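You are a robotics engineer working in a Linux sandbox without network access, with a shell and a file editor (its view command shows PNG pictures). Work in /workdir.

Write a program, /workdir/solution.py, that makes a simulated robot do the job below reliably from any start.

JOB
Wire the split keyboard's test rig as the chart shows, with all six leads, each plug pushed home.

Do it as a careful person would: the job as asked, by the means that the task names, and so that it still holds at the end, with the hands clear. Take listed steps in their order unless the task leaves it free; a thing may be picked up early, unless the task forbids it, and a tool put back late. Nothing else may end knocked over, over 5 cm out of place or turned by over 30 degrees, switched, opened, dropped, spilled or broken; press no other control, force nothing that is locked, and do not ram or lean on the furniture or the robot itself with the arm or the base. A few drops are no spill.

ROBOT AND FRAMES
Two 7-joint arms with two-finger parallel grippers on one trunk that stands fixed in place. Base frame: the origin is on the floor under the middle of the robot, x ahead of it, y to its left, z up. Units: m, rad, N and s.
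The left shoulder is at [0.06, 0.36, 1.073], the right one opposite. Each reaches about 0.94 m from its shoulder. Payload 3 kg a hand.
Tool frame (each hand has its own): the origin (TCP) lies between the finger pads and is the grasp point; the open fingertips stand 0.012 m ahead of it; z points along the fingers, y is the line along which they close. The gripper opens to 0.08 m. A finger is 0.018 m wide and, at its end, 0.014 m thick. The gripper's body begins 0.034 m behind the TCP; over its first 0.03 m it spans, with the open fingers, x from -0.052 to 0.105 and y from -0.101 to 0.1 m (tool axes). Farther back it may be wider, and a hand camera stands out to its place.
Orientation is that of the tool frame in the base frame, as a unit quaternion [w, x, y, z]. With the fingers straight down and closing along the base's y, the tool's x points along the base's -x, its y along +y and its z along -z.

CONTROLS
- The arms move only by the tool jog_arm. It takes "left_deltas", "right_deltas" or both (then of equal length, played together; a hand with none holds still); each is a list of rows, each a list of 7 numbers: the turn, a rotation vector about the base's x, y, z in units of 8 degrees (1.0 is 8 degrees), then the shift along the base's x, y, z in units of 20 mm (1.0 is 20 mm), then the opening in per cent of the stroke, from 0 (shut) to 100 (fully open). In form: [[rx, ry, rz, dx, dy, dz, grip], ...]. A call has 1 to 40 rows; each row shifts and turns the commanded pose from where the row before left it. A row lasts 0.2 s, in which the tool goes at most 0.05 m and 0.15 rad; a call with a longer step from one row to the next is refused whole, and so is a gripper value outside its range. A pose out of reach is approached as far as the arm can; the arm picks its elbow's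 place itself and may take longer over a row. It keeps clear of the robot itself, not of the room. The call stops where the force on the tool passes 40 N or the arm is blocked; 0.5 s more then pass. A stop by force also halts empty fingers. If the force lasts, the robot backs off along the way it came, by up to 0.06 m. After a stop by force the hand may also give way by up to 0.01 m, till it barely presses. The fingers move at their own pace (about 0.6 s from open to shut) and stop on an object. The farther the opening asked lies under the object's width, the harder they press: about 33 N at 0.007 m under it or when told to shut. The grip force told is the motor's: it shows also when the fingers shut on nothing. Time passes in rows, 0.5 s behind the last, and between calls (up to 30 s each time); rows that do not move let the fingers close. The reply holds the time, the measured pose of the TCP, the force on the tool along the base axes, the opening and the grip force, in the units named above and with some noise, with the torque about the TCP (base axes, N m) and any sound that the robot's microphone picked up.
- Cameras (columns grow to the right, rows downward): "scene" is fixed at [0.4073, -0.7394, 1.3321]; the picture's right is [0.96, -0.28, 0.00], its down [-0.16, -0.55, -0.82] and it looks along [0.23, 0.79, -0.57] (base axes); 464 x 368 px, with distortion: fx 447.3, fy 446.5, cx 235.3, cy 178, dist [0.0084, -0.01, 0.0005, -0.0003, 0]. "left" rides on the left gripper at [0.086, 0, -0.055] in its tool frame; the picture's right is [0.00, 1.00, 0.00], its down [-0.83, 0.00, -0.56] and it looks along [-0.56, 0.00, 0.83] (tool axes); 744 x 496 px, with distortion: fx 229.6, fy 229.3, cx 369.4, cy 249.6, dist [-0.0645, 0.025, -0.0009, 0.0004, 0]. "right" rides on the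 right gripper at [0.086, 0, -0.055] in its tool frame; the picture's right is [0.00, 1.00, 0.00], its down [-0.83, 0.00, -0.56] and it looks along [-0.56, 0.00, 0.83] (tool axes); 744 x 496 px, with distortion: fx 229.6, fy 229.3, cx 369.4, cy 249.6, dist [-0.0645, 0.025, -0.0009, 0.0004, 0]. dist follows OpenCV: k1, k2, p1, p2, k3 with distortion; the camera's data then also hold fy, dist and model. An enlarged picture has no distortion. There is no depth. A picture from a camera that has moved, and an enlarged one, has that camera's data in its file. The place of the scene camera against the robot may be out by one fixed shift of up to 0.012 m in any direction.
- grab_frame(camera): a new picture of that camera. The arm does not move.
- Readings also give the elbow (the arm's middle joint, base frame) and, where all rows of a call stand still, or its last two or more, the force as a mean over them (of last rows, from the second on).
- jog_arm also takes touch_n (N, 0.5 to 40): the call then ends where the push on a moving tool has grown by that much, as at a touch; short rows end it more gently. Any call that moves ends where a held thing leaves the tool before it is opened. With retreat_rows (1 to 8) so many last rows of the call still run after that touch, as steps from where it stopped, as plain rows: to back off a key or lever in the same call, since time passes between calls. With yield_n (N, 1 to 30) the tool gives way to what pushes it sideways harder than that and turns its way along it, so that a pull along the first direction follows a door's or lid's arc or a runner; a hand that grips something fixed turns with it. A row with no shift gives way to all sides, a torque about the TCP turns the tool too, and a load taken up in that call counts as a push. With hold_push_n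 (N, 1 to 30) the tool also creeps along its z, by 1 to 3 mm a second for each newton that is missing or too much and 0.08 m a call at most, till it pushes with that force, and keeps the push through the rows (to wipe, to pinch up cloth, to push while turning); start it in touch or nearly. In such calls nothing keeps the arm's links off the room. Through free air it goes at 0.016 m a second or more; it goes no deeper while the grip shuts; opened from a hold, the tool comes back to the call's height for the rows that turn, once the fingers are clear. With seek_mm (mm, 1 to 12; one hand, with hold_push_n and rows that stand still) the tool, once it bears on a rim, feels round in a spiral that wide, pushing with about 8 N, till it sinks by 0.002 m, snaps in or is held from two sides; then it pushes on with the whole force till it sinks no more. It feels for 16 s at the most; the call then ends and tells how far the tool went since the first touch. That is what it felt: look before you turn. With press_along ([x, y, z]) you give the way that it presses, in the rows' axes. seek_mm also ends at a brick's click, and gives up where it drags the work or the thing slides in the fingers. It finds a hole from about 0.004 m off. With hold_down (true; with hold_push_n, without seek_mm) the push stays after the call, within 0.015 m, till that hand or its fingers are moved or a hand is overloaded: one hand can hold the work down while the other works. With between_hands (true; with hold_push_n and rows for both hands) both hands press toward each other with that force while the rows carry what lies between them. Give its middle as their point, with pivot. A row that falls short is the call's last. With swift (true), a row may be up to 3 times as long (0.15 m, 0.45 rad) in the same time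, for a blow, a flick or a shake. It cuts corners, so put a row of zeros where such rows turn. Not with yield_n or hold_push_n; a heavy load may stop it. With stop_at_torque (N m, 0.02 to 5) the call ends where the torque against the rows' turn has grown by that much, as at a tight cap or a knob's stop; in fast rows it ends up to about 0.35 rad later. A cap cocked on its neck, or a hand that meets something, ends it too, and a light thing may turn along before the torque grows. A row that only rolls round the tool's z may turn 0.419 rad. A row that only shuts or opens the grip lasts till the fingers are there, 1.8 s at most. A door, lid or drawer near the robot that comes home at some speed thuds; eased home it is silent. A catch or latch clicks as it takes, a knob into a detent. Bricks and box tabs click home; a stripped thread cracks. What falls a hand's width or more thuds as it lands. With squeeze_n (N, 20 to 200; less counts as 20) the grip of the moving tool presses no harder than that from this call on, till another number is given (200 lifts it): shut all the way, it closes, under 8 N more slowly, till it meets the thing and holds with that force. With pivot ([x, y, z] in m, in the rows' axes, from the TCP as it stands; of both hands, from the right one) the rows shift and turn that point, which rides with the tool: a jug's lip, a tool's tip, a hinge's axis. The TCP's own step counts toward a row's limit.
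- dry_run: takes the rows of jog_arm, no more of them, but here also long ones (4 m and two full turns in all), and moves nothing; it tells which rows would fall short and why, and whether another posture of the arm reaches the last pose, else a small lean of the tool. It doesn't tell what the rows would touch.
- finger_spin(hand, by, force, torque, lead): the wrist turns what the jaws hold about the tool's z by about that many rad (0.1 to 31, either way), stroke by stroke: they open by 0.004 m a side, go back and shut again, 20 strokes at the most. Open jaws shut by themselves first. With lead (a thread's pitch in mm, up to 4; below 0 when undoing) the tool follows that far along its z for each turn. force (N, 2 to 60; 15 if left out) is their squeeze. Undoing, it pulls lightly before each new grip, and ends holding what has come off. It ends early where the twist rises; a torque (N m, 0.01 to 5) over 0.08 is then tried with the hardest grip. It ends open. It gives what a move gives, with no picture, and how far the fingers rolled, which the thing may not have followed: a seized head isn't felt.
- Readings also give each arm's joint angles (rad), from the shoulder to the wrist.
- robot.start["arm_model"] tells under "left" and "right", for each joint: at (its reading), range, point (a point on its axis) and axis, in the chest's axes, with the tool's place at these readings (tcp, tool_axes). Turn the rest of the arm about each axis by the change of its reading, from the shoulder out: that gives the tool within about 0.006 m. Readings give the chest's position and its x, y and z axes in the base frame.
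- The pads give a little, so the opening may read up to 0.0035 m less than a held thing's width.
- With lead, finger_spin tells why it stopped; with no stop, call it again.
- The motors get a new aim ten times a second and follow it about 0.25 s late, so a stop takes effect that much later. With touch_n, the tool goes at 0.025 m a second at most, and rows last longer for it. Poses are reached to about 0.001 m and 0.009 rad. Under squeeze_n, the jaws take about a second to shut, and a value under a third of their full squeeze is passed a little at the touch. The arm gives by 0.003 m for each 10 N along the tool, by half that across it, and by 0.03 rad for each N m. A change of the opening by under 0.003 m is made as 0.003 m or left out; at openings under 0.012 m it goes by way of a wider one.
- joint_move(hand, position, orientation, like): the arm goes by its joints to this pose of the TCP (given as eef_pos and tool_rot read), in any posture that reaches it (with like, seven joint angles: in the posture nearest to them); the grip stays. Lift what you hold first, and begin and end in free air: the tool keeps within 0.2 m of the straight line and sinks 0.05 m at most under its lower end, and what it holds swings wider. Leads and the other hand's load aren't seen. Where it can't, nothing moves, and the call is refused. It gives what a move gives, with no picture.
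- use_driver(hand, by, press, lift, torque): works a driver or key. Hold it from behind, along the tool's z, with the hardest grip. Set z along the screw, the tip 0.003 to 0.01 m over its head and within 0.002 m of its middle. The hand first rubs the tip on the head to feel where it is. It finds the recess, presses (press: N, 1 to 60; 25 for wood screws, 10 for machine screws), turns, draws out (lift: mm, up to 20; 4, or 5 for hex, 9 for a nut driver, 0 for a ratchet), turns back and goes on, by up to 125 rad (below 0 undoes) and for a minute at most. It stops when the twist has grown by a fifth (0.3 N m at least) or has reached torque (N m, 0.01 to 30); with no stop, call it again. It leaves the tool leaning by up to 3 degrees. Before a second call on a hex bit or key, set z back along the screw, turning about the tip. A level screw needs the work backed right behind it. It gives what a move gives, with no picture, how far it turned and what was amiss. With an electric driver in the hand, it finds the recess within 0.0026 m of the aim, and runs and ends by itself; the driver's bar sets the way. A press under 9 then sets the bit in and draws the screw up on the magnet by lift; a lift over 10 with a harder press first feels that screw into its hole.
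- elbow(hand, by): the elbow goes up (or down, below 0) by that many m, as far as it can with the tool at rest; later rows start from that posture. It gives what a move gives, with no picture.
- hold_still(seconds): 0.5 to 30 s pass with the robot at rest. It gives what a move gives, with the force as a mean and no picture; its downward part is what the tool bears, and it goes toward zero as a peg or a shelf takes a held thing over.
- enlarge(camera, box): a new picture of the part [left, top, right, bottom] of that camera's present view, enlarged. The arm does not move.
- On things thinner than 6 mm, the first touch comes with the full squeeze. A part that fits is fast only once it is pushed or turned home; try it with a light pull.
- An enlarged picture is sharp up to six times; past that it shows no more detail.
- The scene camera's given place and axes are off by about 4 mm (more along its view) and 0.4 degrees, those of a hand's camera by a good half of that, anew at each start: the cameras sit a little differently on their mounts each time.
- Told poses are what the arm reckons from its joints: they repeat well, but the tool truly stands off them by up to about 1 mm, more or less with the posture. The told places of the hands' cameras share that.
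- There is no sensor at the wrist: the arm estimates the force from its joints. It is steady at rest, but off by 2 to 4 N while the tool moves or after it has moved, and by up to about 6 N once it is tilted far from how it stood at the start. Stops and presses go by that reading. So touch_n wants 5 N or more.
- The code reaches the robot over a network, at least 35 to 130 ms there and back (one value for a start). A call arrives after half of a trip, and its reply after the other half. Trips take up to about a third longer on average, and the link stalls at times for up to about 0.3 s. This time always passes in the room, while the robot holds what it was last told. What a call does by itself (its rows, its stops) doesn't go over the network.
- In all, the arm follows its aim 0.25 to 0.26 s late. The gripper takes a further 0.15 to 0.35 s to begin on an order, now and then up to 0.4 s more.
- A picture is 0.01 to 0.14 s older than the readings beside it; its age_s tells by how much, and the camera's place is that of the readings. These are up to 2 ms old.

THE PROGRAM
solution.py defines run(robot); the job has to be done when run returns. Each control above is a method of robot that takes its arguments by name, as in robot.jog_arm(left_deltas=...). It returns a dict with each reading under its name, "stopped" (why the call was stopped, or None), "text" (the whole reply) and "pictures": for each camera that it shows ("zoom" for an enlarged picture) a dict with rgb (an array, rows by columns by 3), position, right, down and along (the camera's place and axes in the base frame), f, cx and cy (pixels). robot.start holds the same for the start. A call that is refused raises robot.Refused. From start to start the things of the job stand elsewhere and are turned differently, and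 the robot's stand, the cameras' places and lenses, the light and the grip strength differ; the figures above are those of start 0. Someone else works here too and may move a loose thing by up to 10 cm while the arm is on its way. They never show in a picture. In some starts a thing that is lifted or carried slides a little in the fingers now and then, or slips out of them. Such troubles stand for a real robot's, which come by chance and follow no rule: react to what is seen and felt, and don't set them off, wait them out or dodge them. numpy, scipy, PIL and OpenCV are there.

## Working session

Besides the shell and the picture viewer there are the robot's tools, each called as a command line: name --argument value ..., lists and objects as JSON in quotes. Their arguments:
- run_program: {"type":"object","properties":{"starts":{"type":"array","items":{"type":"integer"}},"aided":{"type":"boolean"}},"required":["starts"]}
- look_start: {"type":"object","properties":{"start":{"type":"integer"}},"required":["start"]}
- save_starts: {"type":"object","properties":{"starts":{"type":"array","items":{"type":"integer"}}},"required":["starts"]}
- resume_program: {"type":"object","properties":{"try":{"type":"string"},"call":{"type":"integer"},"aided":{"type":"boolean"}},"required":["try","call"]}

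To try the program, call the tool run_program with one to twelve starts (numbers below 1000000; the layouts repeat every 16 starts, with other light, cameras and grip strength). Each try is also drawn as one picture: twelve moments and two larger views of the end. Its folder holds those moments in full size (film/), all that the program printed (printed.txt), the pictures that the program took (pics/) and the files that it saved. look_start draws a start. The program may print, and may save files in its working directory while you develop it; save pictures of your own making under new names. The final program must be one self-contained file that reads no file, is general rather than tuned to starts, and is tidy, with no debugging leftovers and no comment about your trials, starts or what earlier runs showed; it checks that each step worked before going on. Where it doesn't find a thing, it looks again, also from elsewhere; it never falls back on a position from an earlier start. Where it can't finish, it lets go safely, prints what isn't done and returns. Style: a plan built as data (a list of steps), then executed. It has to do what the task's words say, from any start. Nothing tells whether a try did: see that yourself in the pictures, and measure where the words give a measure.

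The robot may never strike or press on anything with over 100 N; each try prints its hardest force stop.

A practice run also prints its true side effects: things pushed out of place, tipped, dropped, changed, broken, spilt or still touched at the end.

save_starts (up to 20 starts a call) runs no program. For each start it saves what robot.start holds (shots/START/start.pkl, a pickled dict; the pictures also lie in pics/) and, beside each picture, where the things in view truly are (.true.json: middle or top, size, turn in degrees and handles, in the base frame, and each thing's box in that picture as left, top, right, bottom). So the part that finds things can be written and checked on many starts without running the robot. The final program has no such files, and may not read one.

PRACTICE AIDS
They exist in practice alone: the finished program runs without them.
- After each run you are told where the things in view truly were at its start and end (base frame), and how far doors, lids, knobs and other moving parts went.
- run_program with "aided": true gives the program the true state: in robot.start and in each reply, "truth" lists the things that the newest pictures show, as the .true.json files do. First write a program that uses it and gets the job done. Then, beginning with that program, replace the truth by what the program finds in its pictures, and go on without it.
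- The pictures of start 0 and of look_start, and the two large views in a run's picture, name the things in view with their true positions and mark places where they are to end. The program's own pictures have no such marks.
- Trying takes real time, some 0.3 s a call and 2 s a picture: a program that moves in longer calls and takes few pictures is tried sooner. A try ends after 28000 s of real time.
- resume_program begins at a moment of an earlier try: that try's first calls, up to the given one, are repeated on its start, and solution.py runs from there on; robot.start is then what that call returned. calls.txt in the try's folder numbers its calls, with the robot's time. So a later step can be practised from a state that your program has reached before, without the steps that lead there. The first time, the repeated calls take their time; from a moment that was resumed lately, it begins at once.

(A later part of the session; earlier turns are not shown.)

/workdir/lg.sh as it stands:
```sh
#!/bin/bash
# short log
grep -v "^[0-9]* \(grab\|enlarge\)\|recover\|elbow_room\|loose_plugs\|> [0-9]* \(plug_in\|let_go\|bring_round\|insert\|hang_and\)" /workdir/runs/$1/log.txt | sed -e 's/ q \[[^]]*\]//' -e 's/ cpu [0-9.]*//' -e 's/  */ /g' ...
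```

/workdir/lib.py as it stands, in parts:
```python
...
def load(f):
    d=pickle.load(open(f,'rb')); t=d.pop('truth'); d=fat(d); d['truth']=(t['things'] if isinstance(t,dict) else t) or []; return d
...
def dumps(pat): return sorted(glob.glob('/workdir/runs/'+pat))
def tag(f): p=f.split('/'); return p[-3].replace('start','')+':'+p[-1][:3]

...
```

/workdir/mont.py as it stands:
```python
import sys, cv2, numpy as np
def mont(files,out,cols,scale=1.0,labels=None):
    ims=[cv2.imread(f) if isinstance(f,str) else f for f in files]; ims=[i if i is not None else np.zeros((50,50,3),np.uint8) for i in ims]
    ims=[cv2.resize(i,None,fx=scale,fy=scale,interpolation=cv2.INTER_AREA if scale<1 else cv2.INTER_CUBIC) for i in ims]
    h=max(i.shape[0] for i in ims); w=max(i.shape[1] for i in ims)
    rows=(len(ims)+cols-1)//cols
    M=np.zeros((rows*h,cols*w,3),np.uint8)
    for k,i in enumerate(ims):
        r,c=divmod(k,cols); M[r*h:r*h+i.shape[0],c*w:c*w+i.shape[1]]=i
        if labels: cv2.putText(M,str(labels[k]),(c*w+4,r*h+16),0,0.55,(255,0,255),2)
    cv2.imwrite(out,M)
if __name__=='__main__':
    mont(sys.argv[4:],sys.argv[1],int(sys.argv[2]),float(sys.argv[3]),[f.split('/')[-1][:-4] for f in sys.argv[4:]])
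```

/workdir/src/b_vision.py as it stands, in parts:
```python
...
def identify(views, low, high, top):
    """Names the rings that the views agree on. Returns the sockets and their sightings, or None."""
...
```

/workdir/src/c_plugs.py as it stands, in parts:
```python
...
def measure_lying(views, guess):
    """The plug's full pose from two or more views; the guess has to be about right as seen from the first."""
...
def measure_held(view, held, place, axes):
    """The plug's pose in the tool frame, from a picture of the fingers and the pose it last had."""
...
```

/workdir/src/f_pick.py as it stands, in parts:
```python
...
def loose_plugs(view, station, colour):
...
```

run_program --starts '[80,81,82,83,84,85,86,87,88,89,90,91]'

```text
start 80: the program ran to its end; ended at 1065 s after 579 calls; force stops 1, the hardest at 40 N; side effects: none; picture: runs/035_start80/film.png
truly, at the start (base frame, m): yellow scan lead middle [0.548, 0.215, 0.743]; yellow plug middle [0.659, 0.203, 0.745], turned -116.0 degrees; yellow plug middle [0.64, 0.165, 0.745], turned -116.0 degrees; red power lead middle [0.57, 0.063, 0.744]; red plug middle [0.675, 0.088, 0.746], turned -87.0 degrees; red plug middle [0.674, 0.047, 0.746], turned -89.0 degrees; blue link lead middle [0.543, 0.015, 0.743]; blue plug middle [0.652, 0.008, 0.745], turned -105.0 degrees; blue plug middle [0.641, -0.033, 0.745], turned -105.0 degrees; white usb lead middle [0.527, -0.102, 0.742]; white plug middle [0.633, -0.096, 0.744], turned -98.0 degrees; white plug middle [0.627, -0.138, 0.744], turned -98.0 degrees; red power lead middle [0.561, -0.196, 0.743]; red plug middle [0.665, -0.174, 0.746], turned -89.0 degrees; red plug middle [0.666, -0.216, 0.746], turned -89.0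 degrees; yellow scan lead middle [0.476, -0.297, 0.742]
truly, at the end (base frame, m): yellow scan lead middle [0.757, 0.085, 0.808]; yellow plug middle [0.741, -0.015, 0.791], turned 83.0 degrees; yellow plug middle [0.753, 0.13, 0.791], turned 78.0 degrees; red power lead middle [0.816, 0.069, 0.811]; red plug middle [0.783, -0.036, 0.793], turned 76.0 degrees; red plug middle [0.755, 0.17, 0.794], turned 35.0 degrees; blue link lead middle [0.746, -0.051, 0.808]; blue plug middle [0.741, -0.16, 0.791], turned 56.0 degrees; blue plug middle [0.751, 0.048, 0.791], turned -90.0 degrees; white usb lead middle [0.753, -0.016, 0.802]; white plug middle [0.741, -0.059, 0.794], turned 90.0 degrees; white plug middle [0.752, 0.087, 0.794], turned -92.0 degrees; red power lead middle [0.779, -0.19, 0.821]; red plug middle [0.741, -0.277, 0.793], turned -161.0 degrees; red plug middle [0.783, -0.084, 0.793], turned 82.0 degrees; yellow scan lead middle [0.756, -0.174, 0.822]
All six leads are plugged in.

start 81: the program did not end by itself; ended at 330 s after 177 calls; force stops 0; side effects: none; picture: runs/035_start81/film.png
truly, at the start (base frame, m): yellow scan lead middle [0.616, 0.353, 0.743]; yellow plug middle [0.718, 0.391, 0.745], turned -81.0 degrees; yellow plug middle [0.724, 0.349, 0.745], turned -81.0 degrees; red power lead middle [0.62, 0.246, 0.744]; red plug middle [0.725, 0.272, 0.746], turned -83.0 degrees; red plug middle [0.725, 0.233, 0.746], turned -93.0 degrees; blue link lead middle [0.614, 0.191, 0.744]; blue plug middle [0.717, 0.157, 0.745], turned -116.0 degrees; blue plug middle [0.697, 0.122, 0.745], turned -124.0 degrees; white usb lead middle [0.567, 0.025, 0.742]; white plug middle [0.663, 0.071, 0.744], turned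 -75.0 degrees; white plug middle [0.674, 0.031, 0.744], turned -75.0 degrees; red power lead middle [0.571, -0.04, 0.743]; red plug middle [0.677, -0.025, 0.746], turned -94.0 degrees; red plug middle [0.674, -0.067, 0.746], turned -94.0 degrees; yellow scan lead middle [0.618, -0.124, 0.743]
truly, at the end (base frame, m): yellow scan lead middle [0.616, 0.353, 0.743]; yellow plug middle [0.718, 0.391, 0.745], turned -81.0 degrees; yellow plug middle [0.724, 0.349, 0.745], turned -81.0 degrees; red power lead middle [0.845, 0.217, 0.852]; red plug middle [0.79, 0.311, 0.794], turned -35.0 degrees; red plug middle [0.833, 0.114, 0.793], turned 94.0 degrees; blue link lead middle [0.614, 0.196, 0.743]; blue plug middle [0.715, 0.16, 0.746], turned -115.0 degrees; blue plug middle [0.701, 0.129, 0.746], turned -123.0 degrees; white usb lead middle [0.567, 0.025, 0.742]; white plug middle [0.663, 0.071, 0.744], turned -75.0 degrees; white plug middle [0.674, 0.031, 0.744], turned -75.0 degrees; red power lead middle [0.817, -0.024, 0.816]; red plug middle [0.791, -0.135, 0.793], turned -79.0 degrees; red plug middle [0.833, 0.066, 0.793], turned 102.0 degrees; yellow scan lead middle [0.618, -0.124, 0.743]

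start 82: the program ran to its end; ended at 2810 s after 1367 calls; force stops 0; side effects: none; picture: runs/035_start82/film.png
truly, at the start (base frame, m): yellow scan lead middle [0.58, 0.218, 0.743]; yellow plug middle [0.686, 0.242, 0.745], turned -88.0 degrees; yellow plug middle [0.687, 0.2, 0.745], turned -88.0 degrees; red power lead middle [0.599, 0.111, 0.743]; red plug middle [0.703, 0.138, 0.746], turned -87.0 degrees; red plug middle [0.705, 0.096, 0.746], turned -87.0 degrees; blue link lead middle [0.597, 0.046, 0.743]; blue plug middle [0.704, 0.065, 0.745], turned -91.0 degrees; blue plug middle [0.703, 0.023, 0.745], turned -91.0 degrees; white usb lead middle [0.613, -0.085, 0.745]; white plug middle [0.705, -0.034, 0.744], turned -72.0 degrees; white plug middle [0.718, -0.075, 0.744], turned -72.0 degrees; red power lead middle [0.519, -0.074, 0.742]; red plug middle [0.625, -0.062, 0.746], turned -95.0 degrees; red plug middle [0.621, -0.103, 0.746], turned -95.0 degrees; yellow scan lead middle [0.557, -0.216, 0.743]
truly, at the end (base frame, m): yellow scan lead middle [0.814, 0.111, 0.82]; yellow plug middle [0.791, 0.035, 0.791], turned 78.0 degrees; yellow plug middle [0.791, 0.172, 0.791], turned -31.0 degrees; red power lead middle [0.828, 0.121, 0.82]; red plug middle [0.833, 0.014, 0.793], turned 82.0 degrees; red plug middle [0.791, 0.212, 0.793], turned -3.0 degrees; blue link lead middle [0.789, -0.001, 0.811]; blue plug middle [0.791, -0.11, 0.791], turned -150.0 degrees; blue plug middle [0.791, 0.09, 0.791], turned 77.0 degrees; white usb lead middle [0.788, 0.056, 0.803]; white plug middle [0.791, -0.01, 0.795], turned 91.0 degrees; white plug middle [0.791, 0.13, 0.793], turned 90.0 degrees; red power lead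 middle [0.827, -0.14, 0.814]; red plug middle [0.791, -0.227, 0.793], turned -170.0 degrees; red plug middle [0.833, -0.034, 0.793], turned 101.0 degrees; yellow scan lead middle [0.815, -0.132, 0.818]
plug the white lead into left USB: the plug could not be gripped
plug the white lead into left USB: the plug could not be gripped
plug the white lead into left USB: the plug could not be gripped
plug the white lead into left USB: the plug could not be gripped
plug the white lead into left USB: the plug could not be gripped
plug the white lead into left USB: the plug could not be gripped
All six leads are plugged in.

start 83: the program ran to its end; ended at 988 s after 546 calls; force stops 2, the hardest at 40 N; side effects: none; picture: runs/035_start83/film.png
truly, at the start (base frame, m): yellow scan lead middle [0.626, 0.179, 0.743]; yellow plug middle [0.737, 0.18, 0.745], turned -109.0 degrees; yellow plug middle [0.723, 0.14, 0.745], turned -109.0 degrees; red power lead middle [0.56, -0.008, 0.744]; red plug middle [0.656, 0.043, 0.746], turned -73.0 degrees; red plug middle [0.664, 0.003, 0.746], turned -78.0 degrees; blue link lead middle [0.584, -0.053, 0.743]; blue plug middle [0.691, -0.043, 0.745], turned -86.0 degrees; blue plug middle [0.689, -0.081, 0.745], turned -95.0 degrees; white usb lead middle [0.614, -0.13, 0.742]; white plug middle [0.721, -0.128, 0.744], turned -100.0 degrees; white plug middle [0.713, -0.169, 0.744], turned -100.0 degrees; red power lead middle [0.604, -0.275, 0.743]; red plug middle [0.691, -0.212, 0.746], turned -65.0 degrees; red plug middle [0.708, -0.25, 0.746], turned -65.0 degrees; yellow scan lead middle [0.594, -0.347, 0.743]
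truly, at the end (base frame, m): yellow scan lead middle [0.804, 0.016, 0.81]; yellow plug middle [0.791, -0.065, 0.791], turned 84.0 degrees; yellow plug middle [0.791, 0.072, 0.791], turned 7.0 degrees; red power lead middle [0.825, 0.009, 0.809]; red plug middle [0.833, -0.086, 0.793], turned 105.0 degrees; red plug middle [0.792, 0.112, 0.794], turned -51.0 degrees; blue link lead middle [0.797, -0.098, 0.81]; blue plug middle [0.8, -0.212, 0.791], turned -131.0 degrees; blue plug middle [0.791, -0.01, 0.791], turned 101.0 degrees; white usb lead middle [0.789, -0.061, 0.801]; white plug middle [0.791, -0.11, 0.794], turned 90.0 degrees; white plug middle [0.791, 0.029, 0.794], turned -90.0 degrees; red power lead middle [0.831, -0.24, 0.822]; red plug middle [0.792, -0.329, 0.793], turned -141.0 degrees; red plug middle [0.833, -0.134, 0.793], turned 102.0 degrees; yellow scan lead middle [0.82, -0.234, 0.824]
plug the white lead into tester USB: the plug slipped out of the fingers
All six leads are plugged in.

start 84: the program ran to its end; ended at 883 s after 469 calls; force stops 0; side effects: none; picture: runs/035_start84/film.png
truly, at the start (base frame, m): yellow scan lead middle [0.531, 0.312, 0.743]; yellow plug middle [0.638, 0.289, 0.745], turned -113.0 degrees; yellow plug middle [0.621, 0.251, 0.745], turned -113.0 degrees; red power lead middle [0.509, 0.141, 0.743]; red plug middle [0.6, 0.198, 0.746], turned -70.0 degrees; red plug middle [0.614, 0.158, 0.746], turned -70.0 degrees; blue link lead middle [0.52, 0.063, 0.743]; blue plug middle [0.627, 0.104, 0.745], turned -72.0 degrees; blue plug middle [0.62, 0.068, 0.745], turned -73.0 degrees; white usb lead middle [0.511, 0.011, 0.743]; white plug middle [0.605, 0.018, 0.744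], turned -105.0 degrees; white plug middle [0.621, -0.019, 0.744], turned -99.0 degrees; red power lead middle [0.529, -0.116, 0.743]; red plug middle [0.624, -0.067, 0.746], turned -74.0 degrees; red plug middle [0.635, -0.107, 0.746], turned -74.0 degrees; yellow scan lead middle [0.556, -0.177, 0.743]
truly, at the end (base frame, m): yellow scan lead middle [0.751, 0.131, 0.811]; yellow plug middle [0.741, 0.085, 0.791], turned 94.0 degrees; yellow plug middle [0.741, 0.23, 0.791], turned -93.0 degrees; red power lead middle [0.812, 0.169, 0.821]; red plug middle [0.783, 0.064, 0.793], turned 84.0 degrees; red plug middle [0.744, 0.27, 0.794], turned 98.0 degrees; blue link lead middle [0.739, 0.049, 0.803]; blue plug middle [0.741, -0.06, 0.791], turned 76.0 degrees; blue plug middle [0.735, 0.148, 0.791], turned -82.0 degrees; white usb lead middle [0.743, 0.085, 0.802]; white plug middle [0.741, 0.04, 0.794], turned 89.0 degrees; white plug middle [0.738, 0.188, 0.794], turned -95.0 degrees; red power lead middle [0.78, -0.087, 0.82]; red plug middle [0.741, -0.177, 0.794], turned -157.0 degrees; red plug middle [0.783, 0.016, 0.795], turned 94.0 degrees; yellow scan lead middle [0.753, -0.072, 0.821]
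All six leads are plugged in.

start 85: the program ran to its end; ended at 846 s after 426 calls; force stops 0; side effects: none; picture: runs/035_start85/film.png
truly, at the start (base frame, m): yellow scan lead middle [0.572, 0.217, 0.743]; yellow plug middle [0.679, 0.195, 0.745], turned -113.0 degrees; yellow plug middle [0.663, 0.156, 0.745], turned -113.0 degrees; red power lead middle [0.591, 0.139, 0.743]; red plug middle [0.693, 0.108, 0.746], turned -118.0 degrees; red plug middle [0.673, 0.071, 0.746], turned -118.0 degrees; blue link lead middle [0.576, -0.044, 0.743]; blue plug middle [0.674, 0.0, 0.745], turned -71.0 degrees; blue plug middle [0.686, -0.039, 0.745], turned -83.0 degrees; white usb lead middle [0.604, -0.106, 0.742]; white plug middle [0.708, -0.081, 0.744], turned -86.0 degrees; white plug middle [0.709, -0.123, 0.744], turned -89.0 degrees; red power lead middle [0.554, -0.212, 0.743]; red plug middle [0.655, -0.177, 0.746], turned -82.0 degrees; red plug middle [0.661, -0.219, 0.746], turned -82.0 degrees; yellow scan lead middle [0.615, -0.328, 0.743]
truly, at the end (base frame, m): yellow scan lead middle [0.785, 0.052, 0.8]; yellow plug middle [0.791, -0.015, 0.791], turned 81.0 degrees; yellow plug middle [0.791, 0.122, 0.791], turned 13.0 degrees; red power lead middle [0.858, 0.063, 0.817]; red plug middle [0.833, -0.036, 0.793], turned 97.0 degrees; red plug middle [0.791, 0.162, 0.794], turned -43.0 degrees; blue link lead middle [0.801, -0.057, 0.812]; blue plug middle [0.799, -0.17, 0.791], turned 166.0 degrees; blue plug middle [0.791, 0.04, 0.791], turned 104.0 degrees; white usb lead middle [0.8, -0.019, 0.804]; white plug middle [0.791, -0.06, 0.794], turned 90.0 degrees; white plug middle [0.791, 0.08, 0.794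], turned -91.0 degrees; red power lead middle [0.864, -0.187, 0.813]; red plug middle [0.804, -0.286, 0.793], turned 179.0 degrees; red plug middle [0.833, -0.084, 0.793], turned 101.0 degrees; yellow scan lead middle [0.825, -0.187, 0.82]
All six leads are plugged in.

start 86: the program ran to its end; ended at 848 s after 437 calls; force stops 0; side effects: none; picture: runs/035_start86/film.png
truly, at the start (base frame, m): yellow scan lead middle [0.557, 0.123, 0.743]; yellow plug middle [0.63, 0.204, 0.745], turned -54.0 degrees; yellow plug middle [0.655, 0.171, 0.745], turned -54.0 degrees; red power lead middle [0.544, 0.087, 0.743]; red plug middle [0.644, 0.124, 0.746], turned -74.0 degrees; red plug middle [0.65, 0.085, 0.746], turned -81.0 degrees; blue link lead middle [0.555, 0.005, 0.743]; blue plug middle [0.663, 0.022, 0.745], turned -92.0 degrees; blue plug middle [0.661, -0.019, 0.745], turned -92.0 degrees; white usb lead middle [0.553, -0.084, 0.742]; white plug middle [0.658, -0.066, 0.744], turned -92.0 degrees; white plug middle [0.657, -0.108, 0.744], turned -92.0 degrees; red power lead middle [0.572, -0.206, 0.743]; red plug middle [0.675, -0.18, 0.746], turned -87.0 degrees; red plug middle [0.678, -0.221, 0.746], turned -87.0 degrees; yellow scan lead middle [0.472, -0.326, 0.742]
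truly, at the end (base frame, m): yellow scan lead middle [0.726, 0.052, 0.794]; yellow plug middle [0.741, -0.015, 0.791], turned -96.0 degrees; yellow plug middle [0.741, 0.122, 0.791], turned -20.0 degrees; red power lead middle [0.8, 0.068, 0.845]; red plug middle [0.741, 0.162, 0.793], turned -67.0 degrees; red plug middle [0.783, -0.036, 0.793], turned 83.0 degrees; blue link lead middle [0.751, -0.039, 0.82]; blue plug middle [0.741, -0.16, 0.791], turned -48.0 degrees; blue plug middle [0.741, 0.04, 0.791], turned 95.0 degrees; white usb lead middle [0.747, -0.004, 0.806]; white plug middle [0.741, -0.06, 0.793], turned 90.0 degrees; white plug middle [0.741, 0.08, 0.794], turned -91.0 degrees; red power lead middle [0.811, -0.184, 0.816]; red plug middle [0.741, -0.277, 0.793], turned 104.0 degrees; red plug middle [0.783, -0.084, 0.793], turned 82.0 degrees; yellow scan lead middle [0.767, -0.183, 0.824]
All six leads are plugged in.

start 87: the program ran to its end; ended at 849 s after 485 calls; force stops 1, the hardest at 40 N; side effects: none; picture: runs/035_start87/film.png
truly, at the start (base frame, m): yellow scan lead middle [0.643, 0.176, 0.743]; yellow plug middle [0.745, 0.214, 0.745], turned -81.0 degrees; yellow plug middle [0.752, 0.172, 0.745], turned -81.0 degrees; red power lead middle [0.546, 0.005, 0.743]; red plug middle [0.642, 0.048, 0.746], turned -72.0 degrees; red plug middle [0.653, 0.011, 0.746], turned -84.0 degrees; blue link lead middle [0.569, -0.054, 0.743]; blue plug middle [0.677, -0.035, 0.745], turned -88.0 degrees; blue plug middle [0.675, -0.077, 0.745], turned -92.0 degrees; white usb lead middle [0.537, -0.126, 0.742]; white plug middle [0.644, -0.118, 0.744], turned -98.0 degrees; white plug middle [0.638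, -0.16, 0.744], turned -98.0 degrees; red power lead middle [0.52, -0.21, 0.743]; red plug middle [0.625, -0.195, 0.746], turned -93.0 degrees; red plug middle [0.623, -0.237, 0.746], turned -93.0 degrees; yellow scan lead middle [0.474, -0.318, 0.742]
truly, at the end (base frame, m): yellow scan lead middle [0.734, -0.027, 0.802]; yellow plug middle [0.741, 0.072, 0.791], turned -148.0 degrees; yellow plug middle [0.741, -0.065, 0.791], turned 53.0 degrees; red power lead middle [0.806, 0.012, 0.823]; red plug middle [0.741, 0.112, 0.793], turned -103.0 degrees; blue link lead middle [0.744, -0.117, 0.818]; blue plug middle [0.735, -0.219, 0.791], turned -177.0 degrees; blue plug middle [0.741, -0.01, 0.794], turned 84.0 degrees; white usb lead middle [0.739, -0.043, 0.799]; white plug middle [0.741, -0.111, 0.794], turned 89.0 degrees; white plug middle [0.741, 0.03, 0.794], turned -90.0 degrees; red power lead middle [0.774, -0.234, 0.812]; red plug middle [0.736, -0.336, 0.793], turned -141.0 degrees; red plug middle [0.783, -0.134, 0.793], turned 84.0 degrees; yellow scan lead middle [0.761, -0.24, 0.819]; yellow plug middle [0.735, -0.291, 0.791], turned 156.0 degrees
All six leads are plugged in.

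start 88: the program did not end by itself; ended at 538 s after 294 calls; force stops 0; side effects: rig scan lead a is still touched; rig scan lead is still touched; picture: runs/035_start88/film.png
truly, at the start (base frame, m): yellow scan lead middle [0.56, 0.118, 0.744]; yellow plug middle [0.642, 0.189, 0.745], turned -62.0 degrees; yellow plug middle [0.664, 0.153, 0.745], turned -61.0 degrees; red power lead middle [0.548, 0.071, 0.744]; red plug middle [0.657, 0.079, 0.746], turned -90.0 degrees; red plug middle [0.646, 0.042, 0.746], turned -96.0 degrees; blue link lead middle [0.553, -0.01, 0.743]; blue plug middle [0.661, 0.001, 0.745], turned -96.0 degrees; blue plug middle [0.657, -0.041, 0.745], turned -95.0 degrees; white usb lead middle [0.546, -0.09, 0.742]; white plug middle [0.653, -0.092, 0.744], turned -102.0 degrees; white plug middle [0.644, -0.133, 0.744], turned -102.0 degrees; red power lead middle [0.552, -0.244, 0.743]; red plug middle [0.648, -0.198, 0.746], turned -76.0 degrees; red plug middle [0.658, -0.239, 0.746], turned -76.0 degrees; yellow scan lead middle [0.566, -0.364, 0.742]
truly, at the end (base frame, m): yellow scan lead middle [0.568, 0.093, 0.743]; yellow plug middle [0.664, 0.101, 0.748], turned -92.0 degrees; yellow plug middle [0.665, 0.147, 0.746], turned -49.0 degrees; red power lead middle [0.776, 0.066, 0.817]; red plug middle [0.783, -0.036, 0.793], turned 81.0 degrees; red plug middle [0.74, 0.162, 0.793], turned -29.0 degrees; blue link lead middle [0.553, -0.01, 0.743]; blue plug middle [0.661, 0.001, 0.745], turned -96.0 degrees; blue plug middle [0.657, -0.041, 0.745], turned -96.0 degrees; white usb lead middle [0.736, 0.01, 0.8]; white plug middle [0.741, -0.06, 0.794], turned 90.0 degrees; white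 plug middle [0.741, 0.08, 0.794], turned -90.0 degrees; red power lead middle [0.772, -0.178, 0.818]; red plug middle [0.747, -0.284, 0.793], turned -90.0 degrees; red plug middle [0.784, -0.084, 0.794], turned 90.0 degrees; yellow scan lead middle [0.566, -0.364, 0.742]

start 89: the program ran to its end; ended at 922 s after 519 calls; force stops 0; side effects: none; picture: runs/035_start89/film.png
truly, at the start (base frame, m): yellow scan lead middle [0.617, 0.287, 0.743]; yellow plug middle [0.695, 0.363, 0.745], turned -56.0 degrees; yellow plug middle [0.718, 0.328, 0.745], turned -57.0 degrees; red power lead middle [0.568, 0.231, 0.744]; red plug middle [0.673, 0.249, 0.746], turned -92.0 degrees; red plug middle [0.672, 0.207, 0.746], turned -92.0 degrees; blue link lead middle [0.589, 0.158, 0.743]; blue plug middle [0.697, 0.171, 0.745], turned -95.0 degrees; blue plug middle [0.693, 0.129, 0.745], turned -95.0 degrees; white usb lead middle [0.593, 0.086, 0.742]; white plug middle [0.698, 0.071, 0.744], turned -109.0 degrees; white plug middle [0.684, 0.032, 0.744], turned -109.0 degrees; red power lead middle [0.561, -0.007, 0.743]; red plug middle [0.666, -0.025, 0.746], turned -111.0 degrees; red plug middle [0.651, -0.064, 0.746], turned -111.0 degrees; yellow scan lead middle [0.598, -0.159, 0.743]
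truly, at the end (base frame, m): yellow scan lead middle [0.79, 0.194, 0.814]; yellow plug middle [0.791, 0.135, 0.791], turned 88.0 degrees; yellow plug middle [0.791, 0.272, 0.791], turned -46.0 degrees; red power lead middle [0.815, 0.194, 0.806]; blue link lead middle [0.793, 0.101, 0.813]; blue plug middle [0.791, -0.01, 0.791], turned -106.0 degrees; blue plug middle [0.791, 0.19, 0.791], turned 86.0 degrees; white usb lead middle [0.782, 0.154, 0.799]; white plug middle [0.791, 0.09, 0.794], turned 89.0 degrees; white plug middle [0.791, 0.23, 0.794], turned -89.0 degrees; red power lead middle [0.81, -0.02, 0.809]; red plug middle [0.791, -0.127, 0.793], turned -101.0 degrees; red plug middle [0.833, 0.066, 0.794], turned 83.0 degrees; yellow scan lead middle [0.786, -0.012, 0.792]; yellow plug middle [0.791, -0.082, 0.791], turned -140.0 degrees; yellow plug middle [0.791, 0.045, 0.791], turned 82.0 degrees
All six leads are plugged in.

start 90: the program ran to its end; ended at 1042 s after 536 calls; force stops 1, the hardest at 40 N; side effects: none; picture: runs/035_start90/film.png
truly, at the start (base frame, m): yellow scan lead middle [0.609, 0.324, 0.743]; yellow plug middle [0.717, 0.341, 0.745], turned -92.0 degrees; yellow plug middle [0.715, 0.299, 0.745], turned -92.0 degrees; red power lead middle [0.611, 0.174, 0.743]; red plug middle [0.717, 0.168, 0.746], turned -105.0 degrees; red plug middle [0.706, 0.127, 0.746], turned -105.0 degrees; blue link lead middle [0.577, 0.067, 0.743]; blue plug middle [0.684, 0.087, 0.745], turned -91.0 degrees; blue plug middle [0.683, 0.045, 0.745], turned -91.0 degrees; white usb lead middle [0.596, 0.003, 0.742]; white plug middle [0.703, 0.008, 0.744], turned -99.0 degrees; white plug middle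 [0.696, -0.033, 0.744], turned -99.0 degrees; red power lead middle [0.597, -0.106, 0.743]; red plug middle [0.702, -0.086, 0.746], turned -90.0 degrees; red plug middle [0.701, -0.128, 0.746], turned -90.0 degrees; yellow scan lead middle [0.614, -0.23, 0.743]
truly, at the end (base frame, m): yellow scan lead middle [0.762, 0.151, 0.8]; yellow plug middle [0.794, 0.226, 0.791], turned -5.0 degrees; yellow plug middle [0.791, 0.085, 0.791], turned 79.0 degrees; red power lead middle [0.84, 0.164, 0.831]; red plug middle [0.794, 0.266, 0.793], turned -19.0 degrees; red plug middle [0.833, 0.064, 0.793], turned 79.0 degrees; blue link lead middle [0.791, 0.05, 0.823]; blue plug middle [0.787, -0.062, 0.791], turned -149.0 degrees; blue plug middle [0.794, 0.144, 0.791], turned 95.0 degrees; white usb lead middle [0.776, 0.092, 0.795]; white plug middle [0.791, 0.04, 0.794], turned 89.0 degrees; white plug middle [0.794, 0.183, 0.794], turned -91.0 degrees; red power lead middle [0.823, -0.078, 0.822]; red plug middle [0.785, -0.179, 0.794], turned -107.0 degrees; red plug middle [0.833, 0.016, 0.793], turned 102.0 degrees; yellow scan lead middle [0.802, -0.08, 0.821]
plug the red lead into tester POWER L: the plug sits too crooked for its socket
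plug the yellow lead into tester SCAN L: the plug sits too crooked for its socket
All six leads are plugged in.

start 91: the program ran to its end; ended at 1229 s after 782 calls; force stops 0; side effects: none; picture: runs/035_start91/film.png
truly, at the start (base frame, m): yellow scan lead middle [0.513, 0.236, 0.743]; yellow plug middle [0.624, 0.224, 0.745], turned -124.0 degrees; yellow plug middle [0.6, 0.189, 0.745], turned -124.0 degrees; red power lead middle [0.464, 0.059, 0.743]; red plug middle [0.568, 0.086, 0.746], turned -87.0 degrees; red plug middle [0.57, 0.044, 0.746], turned -87.0 degrees; blue link lead middle [0.475, -0.003, 0.743]; blue plug middle [0.583, 0.01, 0.745], turned -94.0 degrees; blue plug middle [0.58, -0.031, 0.745], turned -94.0 degrees; white usb lead middle [0.521, -0.102, 0.742]; white plug middle [0.623, -0.073, 0.744], turned -86.0 degrees; white plug middle [0.626, -0.115, 0.744], turned -86.0 degrees; red power lead middle [0.49, -0.245, 0.743]; red plug middle [0.586, -0.198, 0.746], turned -75.0 degrees; red plug middle [0.596, -0.238, 0.746], turned -75.0 degrees; yellow scan lead middle [0.511, -0.351, 0.743]
truly, at the end (base frame, m): yellow scan lead middle [0.688, 0.08, 0.8]; yellow plug middle [0.691, -0.015, 0.791], turned 82.0 degrees; yellow plug middle [0.695, 0.125, 0.791], turned 58.0 degrees; red power lead middle [0.718, 0.052, 0.811]; red plug middle [0.733, -0.036, 0.794], turned 107.0 degrees; blue link lead middle [0.696, -0.052, 0.814]; blue plug middle [0.691, -0.16, 0.791], turned -173.0 degrees; blue plug middle [0.696, 0.043, 0.791], turned 88.0 degrees; white usb lead middle [0.691, -0.018, 0.798]; white plug middle [0.691, -0.06, 0.794], turned 89.0 degrees; white plug middle [0.694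, 0.083, 0.794], turned -90.0 degrees; red power lead middle [0.761, -0.18, 0.818]; red plug middle [0.691, -0.277, 0.793], turned -156.0 degrees; red plug middle [0.733, -0.084, 0.793], turned 100.0 degrees; yellow scan lead middle [0.742, -0.153, 0.816]; yellow plug middle [0.691, -0.105, 0.791], turned 104.0 degrees
All six leads are plugged in.
```

```bash
cd /workdir; ./ss.sh '035_*'; for s in 81 88; do echo; tail -5 runs/035_start$s/log.txt | cut -c1-250; cat runs/035_start$s/printed.txt | tail; tail -3 runs/035_start$s/calls.txt; done
```

```text
# 035_start80
34 red t POWER L: F40@48 g- sh p3 | 94 red l POWER: sh p2 | p3 | p2 | p2 | p4 | 268 yellow t SCAN L: p10-FAIL regrip p13-FAIL regrip p10-FAIL regrip p6-FAIL regrip POP@364 p6 | 382 yellow l SCAN: INSPECT382 p6 | p3 | p3 | 494 blue l LINK: p9-FAIL regrip p9 | p4
# 035_start81
p5 | p5 | p4 | p3
# 035_start82
p4 | p2 | 100 red t POWER R: sh p3 | 155 red r POWER: sh p3 | p0 | 235 white l USB: sh sh sh sh sh sh !!the plug could not be gripped RECOVER377 | 377 white l USB: sh sh sh sh sh sh !!the plug could not be gripped RECOVER520 | 520 white l USB: sh sh sh sh sh sh !!the plug could not be gripped RECOVER675 | 675 white l USB: sh sh sh sh sh sh !!the plug could not be gripped RECOVER815 | 815 white l USB: sh sh sh sh sh sh !!the plug could not be gripped RECOVER970 | 970 white l USB: sh sh sh sh sh sh !!the plug could not be gripped RECOVER1112 | p4 | p3 | p3 | p5 | 1243 blue l LINK: sh p6 | p4 | p3
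# 035_start83
p4 | p4 | p3 | p2 | 158 white t USB: F40@172 !!the plug slipped out of the fingers RECOVER173 | p5 | 210 white l USB: sh sh p3 | p4 | p6 | p3 | p4 | 416 blue l LINK: F40@430 p10-FAIL regrip p6-FAIL regrip POP@470 p6 | 494 blue r LINK: INSPECT494 p3
# 035_start84
p3 | p2 | p2 | p2 | p3 | p3 | p5 | 271 yellow l SCAN: ref p6 | p4 | p5 | 373 blue l LINK: sh p3 | p4
# 035_start85
p4 | p4 | p4 | p3 | p3 | p3 | p6 | p5 | p3 | p4 | p6 | p3
# 035_start86
p3 | 68 red l POWER: sh p2 | p3 | p2 | p3 | p3 | p6 | p3 | p4 | p4 | p4 | p3
# 035_start87
p3 | p3 | 95 red t POWER R: nogl p3 | 130 red r POWER: ref p2 | 160 white t USB: F40@174 p8 | p3 | 228 yellow t SCAN L: g- sh p4 | p6 | p4 | p4 | 387 blue l LINK: p12-FAIL regrip p6 | p4
# 035_start88
p4 | p4 | p11 | p2 | p2 | 204 white l USB: sh sh p3 | sh
# 035_start89
p3 | p4 | p0 | p3 | p4 | 197 white l USB: sh p5 | p3 | p4 | p6 | p3 | 383 blue l LINK: p11-FAIL regrip p13-FAIL regrip p6 | p9
# 035_start90
36 red t POWER L: !!the plug sits too crooked for its socket RECOVER63 | p0 | 105 red l POWER: F40@119 g- sh p5 | p3 | p4 | p6 | p3 | 295 yellow t SCAN L: !!the plug sits too crooked for its socket RECOVER320 | p4 | p5 | p4 | p4 | p5 | p5
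# 035_start91
38 red t POWER L: ref p3 | p3 | p3 | 139 red r POWER: ref p2 | p4 | p3 | p9 | 277 yellow l SCAN: p8-FAIL regrip p14-FAIL regrip p5 | 346 yellow t SCAN R: g- sh p3 | 401 yellow r SCAN: ref p2 | 431 blue l LINK: p11-FAIL regrip p16-FAIL regrip p10-FAIL regrip p16-FAIL regrip p12-FAIL regrip p14-FAIL regrip p13-FAIL regrip p3-FAIL regrip POP@652 p10-FAIL regrip p16-FAIL regrip p8 | 732 blue r LINK: INSPECT732 p2

172 t322 joint r 0 [0.3702, -0.4997, 1.04] z [ 0.5  0.5 -0.7] gap 0.0207 F [3.0, -3.6, -1.5] q [-0.46 -0.66 -0.3   2.86  0.74  1.   -1.93]  
173 t324 jog_a r 2 [0.3691, -0.5006, 0.9701] z [ 0.5   0.5  -0.71] gap 0.0207 F [1.0, -1.3, -1.1] q [-0.38 -0.48 -0.37  2.9   0.87  0.85 -2.14]  
174 t325 jog_a r 1 [0.3693, -0.5006, 0.9701] z [ 0.5   0.5  -0.71] gap 0.0795 F [0.5, -3.3, -0.4] q [-0.38 -0.48 -0.36  2.9   0.87  0.85 -2.14]  
175 t329 joint l 0 [0.6313, 0.1582, 0.9098] z [-0.17  0.   -0.98] gap 0.08 F [-0.6, -2.8, -0.1] q [ 0.45  0.45 -0.14  1.85  0.14  1.02  0.24]  
177 grab_frame 
175 328.8 s joint_move
176 329.8 s hold_still
177 329.9 s grab_frame

  > 289 free_spot [. left held([23.2092  0.      7.9274] ang -92.7 q0.00) yellow [0.6511 0.1401 0.7393] 0.0360 0.2000 <yellow [0.6439 0.1888 0.7467] az38 p-2.5 r0 q0.81>] -> [0.6616 0.1001 0.7413] cpu 0.0
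290 t530 jog_a l 5 [0.6257, 0.1756, 0.8485] z [-0.   -0.01 -1.  ] gap 0.0058 F [-0.4, 0.6, -1.2] q [ 0.45  0.47 -0.14  2.05  0.12  0.63 -2.23]  
291 t532 jog_a l 4 [0.6387, 0.1, 0.8497] z [-0. -0. -1.] gap 0.0058 F [-0.2, 3.9, -1.1] q [ 0.52  0.56 -0.1   1.89  0.09  0.7  -2.11]  
292 t534 jog_a l 6 [0.6392, 0.1017, 0.8496] z [-0. -0. -1.] gap 0.0058 F [0.3, 1.8, -0.1] q [ 0.4   0.56  0.02  1.89 -0.01  0.7  -2.75]  
293 t535 jog_a l 5 [0.6376, 0.1006, 0.782] z [ 0. -0. -1.] gap 0.0058 F [-0.4, 1.3, -0.8] q [ 0.42  0.69  0.    1.87  0.    0.58 -2.77]  
292 533.6 s jog_arm
293 535.2 s jog_arm
294 537.5 s jog_arm
```

```bash
cd /workdir && free -m; nproc; cat /sys/fs/cgroup/memory.max /sys/fs/cgroup/memory.peak /sys/fs/cgroup/memory.events 2>/dev/null; dmesg 2>/dev/null | tail -5; df -h /workdir /tmp | cat; du -sh runs; ls -la --time-style=full-iso runs/035_start81 runs/035_start88 | cut -c24-; for s in 80 81 82 83 84 85 86 87 88 89 90 91; do echo $s $(stat -c %y runs/035_start$s/log.txt | cut -c12-19) $(stat -c %y runs/035_start$s/dump/03*_survey.pkl | cut -c12-19); done
```

```text
               total        used        free      shared  buff/cache   available
Mem:            3984         376        2868          13         977        3607
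Swap:              0           0           0
2
Filesystem      Size  Used Avail Use% Mounted on
/dev/vda        252G   13G   69G  16% /
/dev/vda        252G   13G   69G  16% /
11G	runs


ent    4096 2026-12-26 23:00:10.952494993 +0000 .
ent    4096 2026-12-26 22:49:57.752472581 +0000 ..
ent    3569 1970-01-01 00:00:00.000000000 +0000 calls.txt
ent    4096 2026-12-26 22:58:00.108490210 +0000 dump
ent    4096 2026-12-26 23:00:10.880494990 +0000 film
ent 1347232 1970-01-01 00:00:00.000000000 +0000 film.png
ent   27145 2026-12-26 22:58:54.020492181 +0000 log.txt
ent    4096 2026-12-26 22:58:54.006639150 +0000 pics
ent       0 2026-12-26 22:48:37.878084704 +0000 printed.txt
ent   79078 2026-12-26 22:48:37.319473528 +0000 solution.py



ent    4096 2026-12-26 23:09:54.832516333 +0000 .
ent    4096 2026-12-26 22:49:57.752472581 +0000 ..
ent    6001 1970-01-01 00:00:00.000000000 +0000 calls.txt
ent    4096 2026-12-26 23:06:30.608508869 +0000 dump
ent    4096 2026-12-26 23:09:54.732516329 +0000 film
ent 1429263 1970-01-01 00:00:00.000000000 +0000 film.png
ent   48632 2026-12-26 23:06:45.993596247 +0000 log.txt
ent    4096 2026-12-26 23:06:14.407316980 +0000 pics
ent       0 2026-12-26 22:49:11.848470903 +0000 printed.txt
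ent   79078 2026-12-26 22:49:11.294525882 +0000 solution.py
80 23:30:26 22:50:53
81 22:58:54 22:50:16
82 00:15:27 22:51:27
83 23:26:50 22:50:10
84 23:23:46 22:51:29
85 23:20:46 22:51:28
86 23:21:01 22:50:07
87 23:22:27 22:50:51
88 23:06:45 22:50:52
89 23:27:47 22:50:14
90 23:29:58 22:51:28
91 23:44:06 22:50:52
```

```bash
cd /workdir && cat lib.py | head -60; cat > m1.py <<'P'
from lib import *
import tracemalloc,resource,time
print('base rss',resource.getrusage(0).ru_maxrss/1e3)
def pk(name,f):
    tracemalloc.start(); t=time.process_time(); r=f(); print(name,'peak MB %.0f'%(tracemalloc.get_traced_memory()[1]/1e6),'cpu %.1f'%(time.process_time()-t),'rss',resource.getrusage(0).ru_maxrss//1000); tracemalloc.stop(); return r
for f in dumps('035_start88/dump/*find_plug*')[:8]:
    d=load(f); st=d['args'][0]; lead=d['args'][1]
    col=lead.colour if hasattr(lead,'colour') else lead['colour']
    pk(tag(f)+' loose '+col,lambda: loose_plugs(d['views'][-1],st,col))
for f in dumps('035_start88/dump/*examine*')[3:6]:
    d=load(f)
    pk(tag(f)+' lying',lambda: measure_lying(d['views'][::-1],d['result'][0]))
for f in dumps('035_start88/dump/*sight_held*')[3:6]:
    d=load(f); h=d['args'][0]
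    pk(tag(f)+' held',lambda: measure_held(d['views'][0],h.held,h.place,h.axes))
d=load(dumps('035_start88/dump/*survey*')[0]); st=d['after'][0]
pk('identify',lambda: identify(d['views'], st.middle - [0.05, 0.28, 0], st.middle + [0.08, 0.28, 0], st.top))
P
python m1.py
```

```text
import glob
exec(''.join(open(f).read() for f in sorted(glob.glob('/workdir/src/[a-h]_*.py'))))
import pickle, time, json
from mont import mont
np.set_printoptions(precision=4,suppress=True,linewidth=170)
def q2R(q): return Rotation.from_quat([q[1],q[2],q[3],q[0]]).as_matrix()
SURV=(16,17,18,19,20,22,24,25,28,29,30,31)
def survey(s):
    L=pickle.load(open(f'/workdir/runs/006_start{s}/survey.pkl','rb'))
    V=[View(l['pic'],l['h'],q2R(l['rot'])) for l in L]
    c=np.array(L[1]['pos'])
    for k in (0,6):
        m=mat_colour(V[k+1],c+[-0.06,-0.15,0],c+[0.1,0.15,0],0.74)
        for v in V[k:k+6]: v.mat=m
    T={}
    for l in L:
        tr=l['truth']; tr=tr['things'] if isinstance(tr,dict) else tr
        for t in tr:
            if 'plug' in t['name']: T[tuple(t['centre'])]=t
    return V,list(T.values())
def draw(v,plugs,im=None):
    im=v.rgb[:,:,::-1].copy() if im is None else im
    for p in plugs:
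        P,N=outline(v,p)
        for u in v.project(P): cv2.circle(im,(int(u[0]*8),int(u[1]*8)),8,(255,0,255),-1,cv2.LINE_AA,3)
        a,b=v.project([p.place,p.tip]); cv2.line(im,tuple(a.astype(int).tolist()),tuple(b.astype(int).tolist()),(0,0,0),1)
    return im
def ppr(p):
    e=Rotation.from_matrix(p.axes).as_euler('ZYX',degrees=True)
    return '%s (%.4f %.4f %.4f) az %.0f pitch %.1f roll %.0f q %.2f'%(p.colour,*p.place,*e,p.quality)
def fat(o):
    if isinstance(o,tuple) and len(o)==2 and o[0]=='View': v=View.__new__(View); v.hidden=[]; v.__dict__.update(o[1]); v.maps={}; return v
    if isinstance(o,tuple) and len(o)==2 and o[0]=='Plug': return Plug(**o[1])
    if isinstance(o,tuple) and len(o)==2 and o[0] in('Hand','Station'):
        class H: pass
        h=H(); h.__dict__.update({k:fat(v) for k,v in o[1].items()})
        if o[0]=='Hand':
            h.place=np.array(h.readings[h.name+'_eef_pos']); h.axes=q2R(h.readings[h.name+'_tool_rot']); h.gap=h.readings[h.name+'_finger_gap']
        return h
    if isinstance(o,(list,tuple)): return [fat(x) for x in o]
    if isinstance(o,dict): return {k:fat(v) for k,v in o.items()}
    return o
def load(f):
    d=pickle.load(open(f,'rb')); t=d.pop('truth'); d=fat(d); d['truth']=(t['things'] if isinstance(t,dict) else t) or []; return d
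def near_truth(d,p):
    c=p.place+p.along*(p.shape.pin-0.011)/2
    T=[t for t in d['truth'] if t['name']==p.colour+' plug']
    if not T: return None
    t=min(T,key=lambda t:np.linalg.norm(t['centre']-c)); return (c-t['centre'])*1000
def dumps(pat): return sorted(glob.glob('/workdir/runs/'+pat))
def tag(f): p=f.split('/'); return p[-3].replace('start','')+':'+p[-1][:3]

def outline(v,p):
    m,s,a,b=plug_edges(p.colour,True); si=m-(v.place-p.place)@p.axes
    fa,fb=(si*a).sum(1)<0,(si*b).sum(1)<0
    k=(fa!=fb)|(fa&fb&((a*b).sum(1)<0.8))
    return p.place+np.r_[m[k]-s[k]/4,m[k]+s[k]/4]@p.axes.T,None
def hpr(p): return '%s ang %.1f q%.2f'%((p.place*1000).round(1),np.degrees(np.arctan2(-p.along[0],p.along[2])),p.quality)

def offline(run,dump):
base rss 97.388Traceback (most recent call last):
  File "/workdir/m1.py", line 9, in <module>
    pk(tag(f)+' loose '+col,lambda: loose_plugs(d['views'][-1],st,col))
    ~~^^^^^^^^^^^^^^^^^^^^^^^^^^^^^^^^^^^^^^^^^^^^^^^^^^^^^^^^^^^^^^^^^
  File "/workdir/m1.py", line 5, in pk
    tracemalloc.start(); t=time.process_time(); r=f(); print(name,'peak MB %.0f'%(tracemalloc.get_traced_memory()[1]/1e6),'cpu %.1f'%(time.process_time()-t),'rss',resource.getrusage(0).ru_maxrss//1000); tracemalloc.stop(); return r
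                                                  ~^^
  File "/workdir/m1.py", line 9, in <lambda>
    pk(tag(f)+' loose '+col,lambda: loose_plugs(d['views'][-1],st,col))
                                    ~~~~~~~~~~~^^^^^^^^^^^^^^^^^^^^^^^
  File "<string>", line 955, in loose_plugs
AttributeError: 'H' object has no attribute 'middle'
```

```bash
cd /workdir && python - <<'P'
s=open('lib.py').read()
s=s.replace("""        return h
    if isinstance(o,(list""","""        elif h.sockets: h.middle=h.sockets['tester USB']; h.bench=h.top-0.04
        return h
    if isinstance(o,(list""")
open('lib.py','w').write(s)
P
python m1.py
```

```text
base rss 97.616
035_88:039 loose red peak MB 65 cpu 0.1 rss 168
035_88:074 loose red peak MB 49 cpu 0.0 rss 168
035_88:105 loose red peak MB 42 cpu 0.0 rss 168
035_88:147 loose red peak MB 33 cpu 0.0 rss 168
035_88:175 loose white peak MB 197 cpu 0.3 rss 306
035_88:207 loose white peak MB 35 cpu 0.1 rss 306
035_88:229 loose white peak MB 35 cpu 0.1 rss 306
035_88:249 loose white peak MB 35 cpu 0.1 rss 306
035_88:153 lying peak MB 154 cpu 1.5 rss 306
035_88:181 lying peak MB 139 cpu 1.3 rss 306
035_88:213 lying peak MB 138 cpu 1.3 rss 306
035_88:162 held peak MB 168 cpu 0.8 rss 306
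035_88:195 held peak MB 125 cpu 0.7 rss 306
035_88:264 held peak MB 124 cpu 0.7 rss 306
identify peak MB 229 cpu 0.7 rss 351
```

```bash
cd /workdir && ./lg.sh 035_start87 400 462 | grep -v "take_aim\|sight_box" | sed -e 's/jog_a //' -e 's/push \[.*->/push/' -e 's/ z \[[^]]*\]//' | cut -c1-130
```

```text
400 t720 r 10 [0.6653, -0.0761, 0.7551] gap 0.0293 F [-0.9, -1.4, 0.9] T7
401 t721 r 1 [0.665, -0.0761, 0.7551] gap 0.0094 F [-1.0, -2.2, 1.9] 
 > 401 close_on [right held([-4.7215 0. 12.2808] ang 71.7 q0.00) <blue [ 0.6739 -0.0766 0.7454] az-3 p-3.2 r0 q0.82> [ 0.6658 -0.0
 > 401 grip_for_plugging [right held([-4.7215 0. 12.2808] ang 71.7 q0.00) blue left LINK <blue [ 0.6739 -0.0766 0.7454] az-3 p-3.2
402 t722 r 3 [0.6653, -0.0762, 0.7837] gap 0.0094 F [-0.7, -1.6, -0.3] 
403 t726 r 16 [0.5409, -0.1418, 1.16] gap 0.0094 F [-0.2, -0.9, 0.1] 
 > 405 free_spot [. right held([-4.7215 0. 12.2808] ang 71.7 q0.00) blue [ 0.5412 -0.1411 0.7401] 0.0550 0.1200] -> [ 0.5412 -0.14
406 t733 joint r 0 [0.5313, -0.1517, 1.1599] gap 0.0094 F [-1.1, -1.2, -0.4] 
407 t737 joint r 0 [0.5314, -0.1512, 1.1406] gap 0.0094 F [-1.1, -1.6, 0.6] 
408 t743 r 26 [0.5967, -0.0759, 0.8898] gap 0.0094 F [-0.6, -0.1, 1.7] 
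409 t745 r 8 [0.6808, -0.0283, 0.8401] gap 0.0094 F [-0.5, -1.1, 1.9] 
 > 411 sight_held [right held([-4.6102 0.7191 12.8314] ang 70.6 q0.78)] -> None
414 t748 r 3 [0.6703, 0.0072, 0.8401] gap 0.0094 F [-1.7, -0.9, 1.2] 
418 t751 r 4 [0.65, -0.0453, 0.8398] gap 0.0094 F [-1.5, -0.8, 1.0] 
422 t756 r 13 [0.7304, -0.0114, 0.8198] gap 0.0094 F [-0.1, -0.7, 3.2] 
423 t762 r 3 [0.73, -0.0104, 0.8052] gap 0.0094 F [-0.7, -0.6, 2.5] STOP: sank went: [-0.0003, 0.0, -0.0051]
 > 423 feel_for_hole [right held([-4.6102 0.7191 12.8314] ang 70.6 q0.78) [ 0.7303 -0.0107 0.8152] 3] -> True
424 t764 r 16 [0.7298, -0.0104, 0.8052] gap 0.0094 F [-0.7, -1.0, 2.0] STOP: touch T7
425 t765 r 3 [0.7297, -0.0104, 0.8051] gap 0.0094 F [-2.3, -2.2, 12.4] 
426 t766 r 1 [0.7296, -0.0105, 0.805] gap 0.0094 F [-1.2, -1.7, 15.6] 
427 t767 r 1 [0.7295, -0.0103, 0.8046] gap 0.0094 F [-2.2, -2.2, 20.4] 
428 t767 r 1 [0.73, -0.0103, 0.8038] gap 0.0094 F [-4.7, -3.2, 18.8] 
429 t768 r 1 [0.7303, -0.0103, 0.8024] gap 0.0094 F [-4.7, -2.2, 18.9] 
430 t769 r 1 [0.7303, -0.0103, 0.8023] gap 0.0094 F [-4.6, -2.2, 18.9] 
431 t770 r 1 [0.7303, -0.0103, 0.8022] gap 0.0094 F [-3.8, -1.9, 20.8] 
432 t770 r 1 [0.7308, -0.0103, 0.8021] gap 0.0094 F [-8.1, -3.7, 21.4] 
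433 t772 r 2 [0.7302, -0.0105, 0.8015] gap 0.0094 F [5.7, 1.6, 17.2] 
434 t772 r 1 [0.7299, -0.0104, 0.8013] gap 0.0094 F [4.2, 0.9, 20.8] 
435 t773 r 1 [0.7297, -0.0104, 0.8011] gap 0.0094 F [8.6, 2.2, 18.2] 
436 t774 r 1 [0.7294, -0.0104, 0.8009] gap 0.0094 F [7.9, 1.8, 22.0] 
437 t775 r 3 [0.7297, -0.0103, 0.802] gap 0.0094 F [1.5, 0.2, 2.9] 
 > 437 push False
438 t776 r 1 [0.7289, -0.0111, 0.801] gap 0.0195 F [-0.3, -0.7, 1.3] 
439 t778 r 7 [0.7351, -0.0112, 0.8252] gap 0.0195 F [-0.9, -0.9, 2.2] 
440 t779 r 1 [0.7351, -0.0111, 0.8251] gap 0.0051 F [-0.7, -0.9, 2.3] 
 > 440 regrip [right [ 0.7342 -0.0112 0.8258] [0.0140 0.0250 0.0055 0.0055]] -> None
441 t781 r 16 [0.7349, -0.0112, 0.825] gap 0.0051 F [-0.4, -1.2, 2.6] STOP: touch T7
442 t782 r 3 [0.7352, -0.0108, 0.8241] gap 0.0051 F [-0.5, -1.0, 10.9] 
443 t783 r 1 [0.735, -0.0107, 0.8241] gap 0.0051 F [0.0, -1.0, 15.0] 
444 t784 r 1 [0.7349, -0.0107, 0.8241] gap 0.0051 F [-1.0, -1.6, 18.7] 
445 t785 r 1 [0.7348, -0.0106, 0.8241] gap 0.0051 F [-0.6, -1.1, 23.4] 
446 t786 r 1 [0.7347, -0.0104, 0.8234] gap 0.0051 F [-1.3, -1.6, 25.7] 
447 t786 r 1 [0.7343, -0.0099, 0.8234] gap 0.0051 F [-1.8, -0.7, 29.5] heard: snap
448 t788 r 3 [0.735, -0.0094, 0.8239] gap 0.0051 F [-1.3, -1.9, 4.2] 
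 > 448 push True
 > 448 seat [right left LINK [ 0.7303 -0.0107 0.8152]] -> True
449 t788 r 1 [0.7344, -0.0094, 0.8232] gap 0.0211 F [-1.7, -1.6, 1.3] 
450 t791 r 9 [0.6312, -0.0095, 0.9196] gap 0.0211 F [-0.2, -0.4, 1.9] 
== 450 plug_in [. blue right LINK]
451 t793 r 9 [0.5918, -0.1409, 0.9102] gap 0.0796 F [-1.9, -1.1, -0.5] 
 > 453 find_plug [. blue right LINK] -> [<blue [ 0.5372 -0.1399 0.7456] az-150 p0.0 r0 q1.00> .]
454 t796 r 5 [0.45, -0.1099, 0.8351] gap 0.0796 F [-0.3, -1.8, -0.1] 
457 t798 r 2 [0.4884, -0.174, 0.8359] gap 0.0796 F [0.3, -1.5, 0.6] 
 > 459 examine [right <blue [ 0.5372 -0.1399 0.7456] az-150 p0.0 r0 q1.00>] -> [<blue [ 0.5357 -0.1406 0.7451] az-152 p0.8 r0 q0.7
460 t802 r 2 [0.5416, -0.1374, 0.8135] gap 0.0289 F [-0.5, -1.5, 0.0] 
461 t804 r 3 [0.5419, -0.1371, 0.7714] gap 0.0289 F [-0.6, -0.8, 0.3] 
462 t806 r 10 [0.542, -0.1368, 0.754] gap 0.0289 F [-1.2, -1.7, 1.1] T7
```

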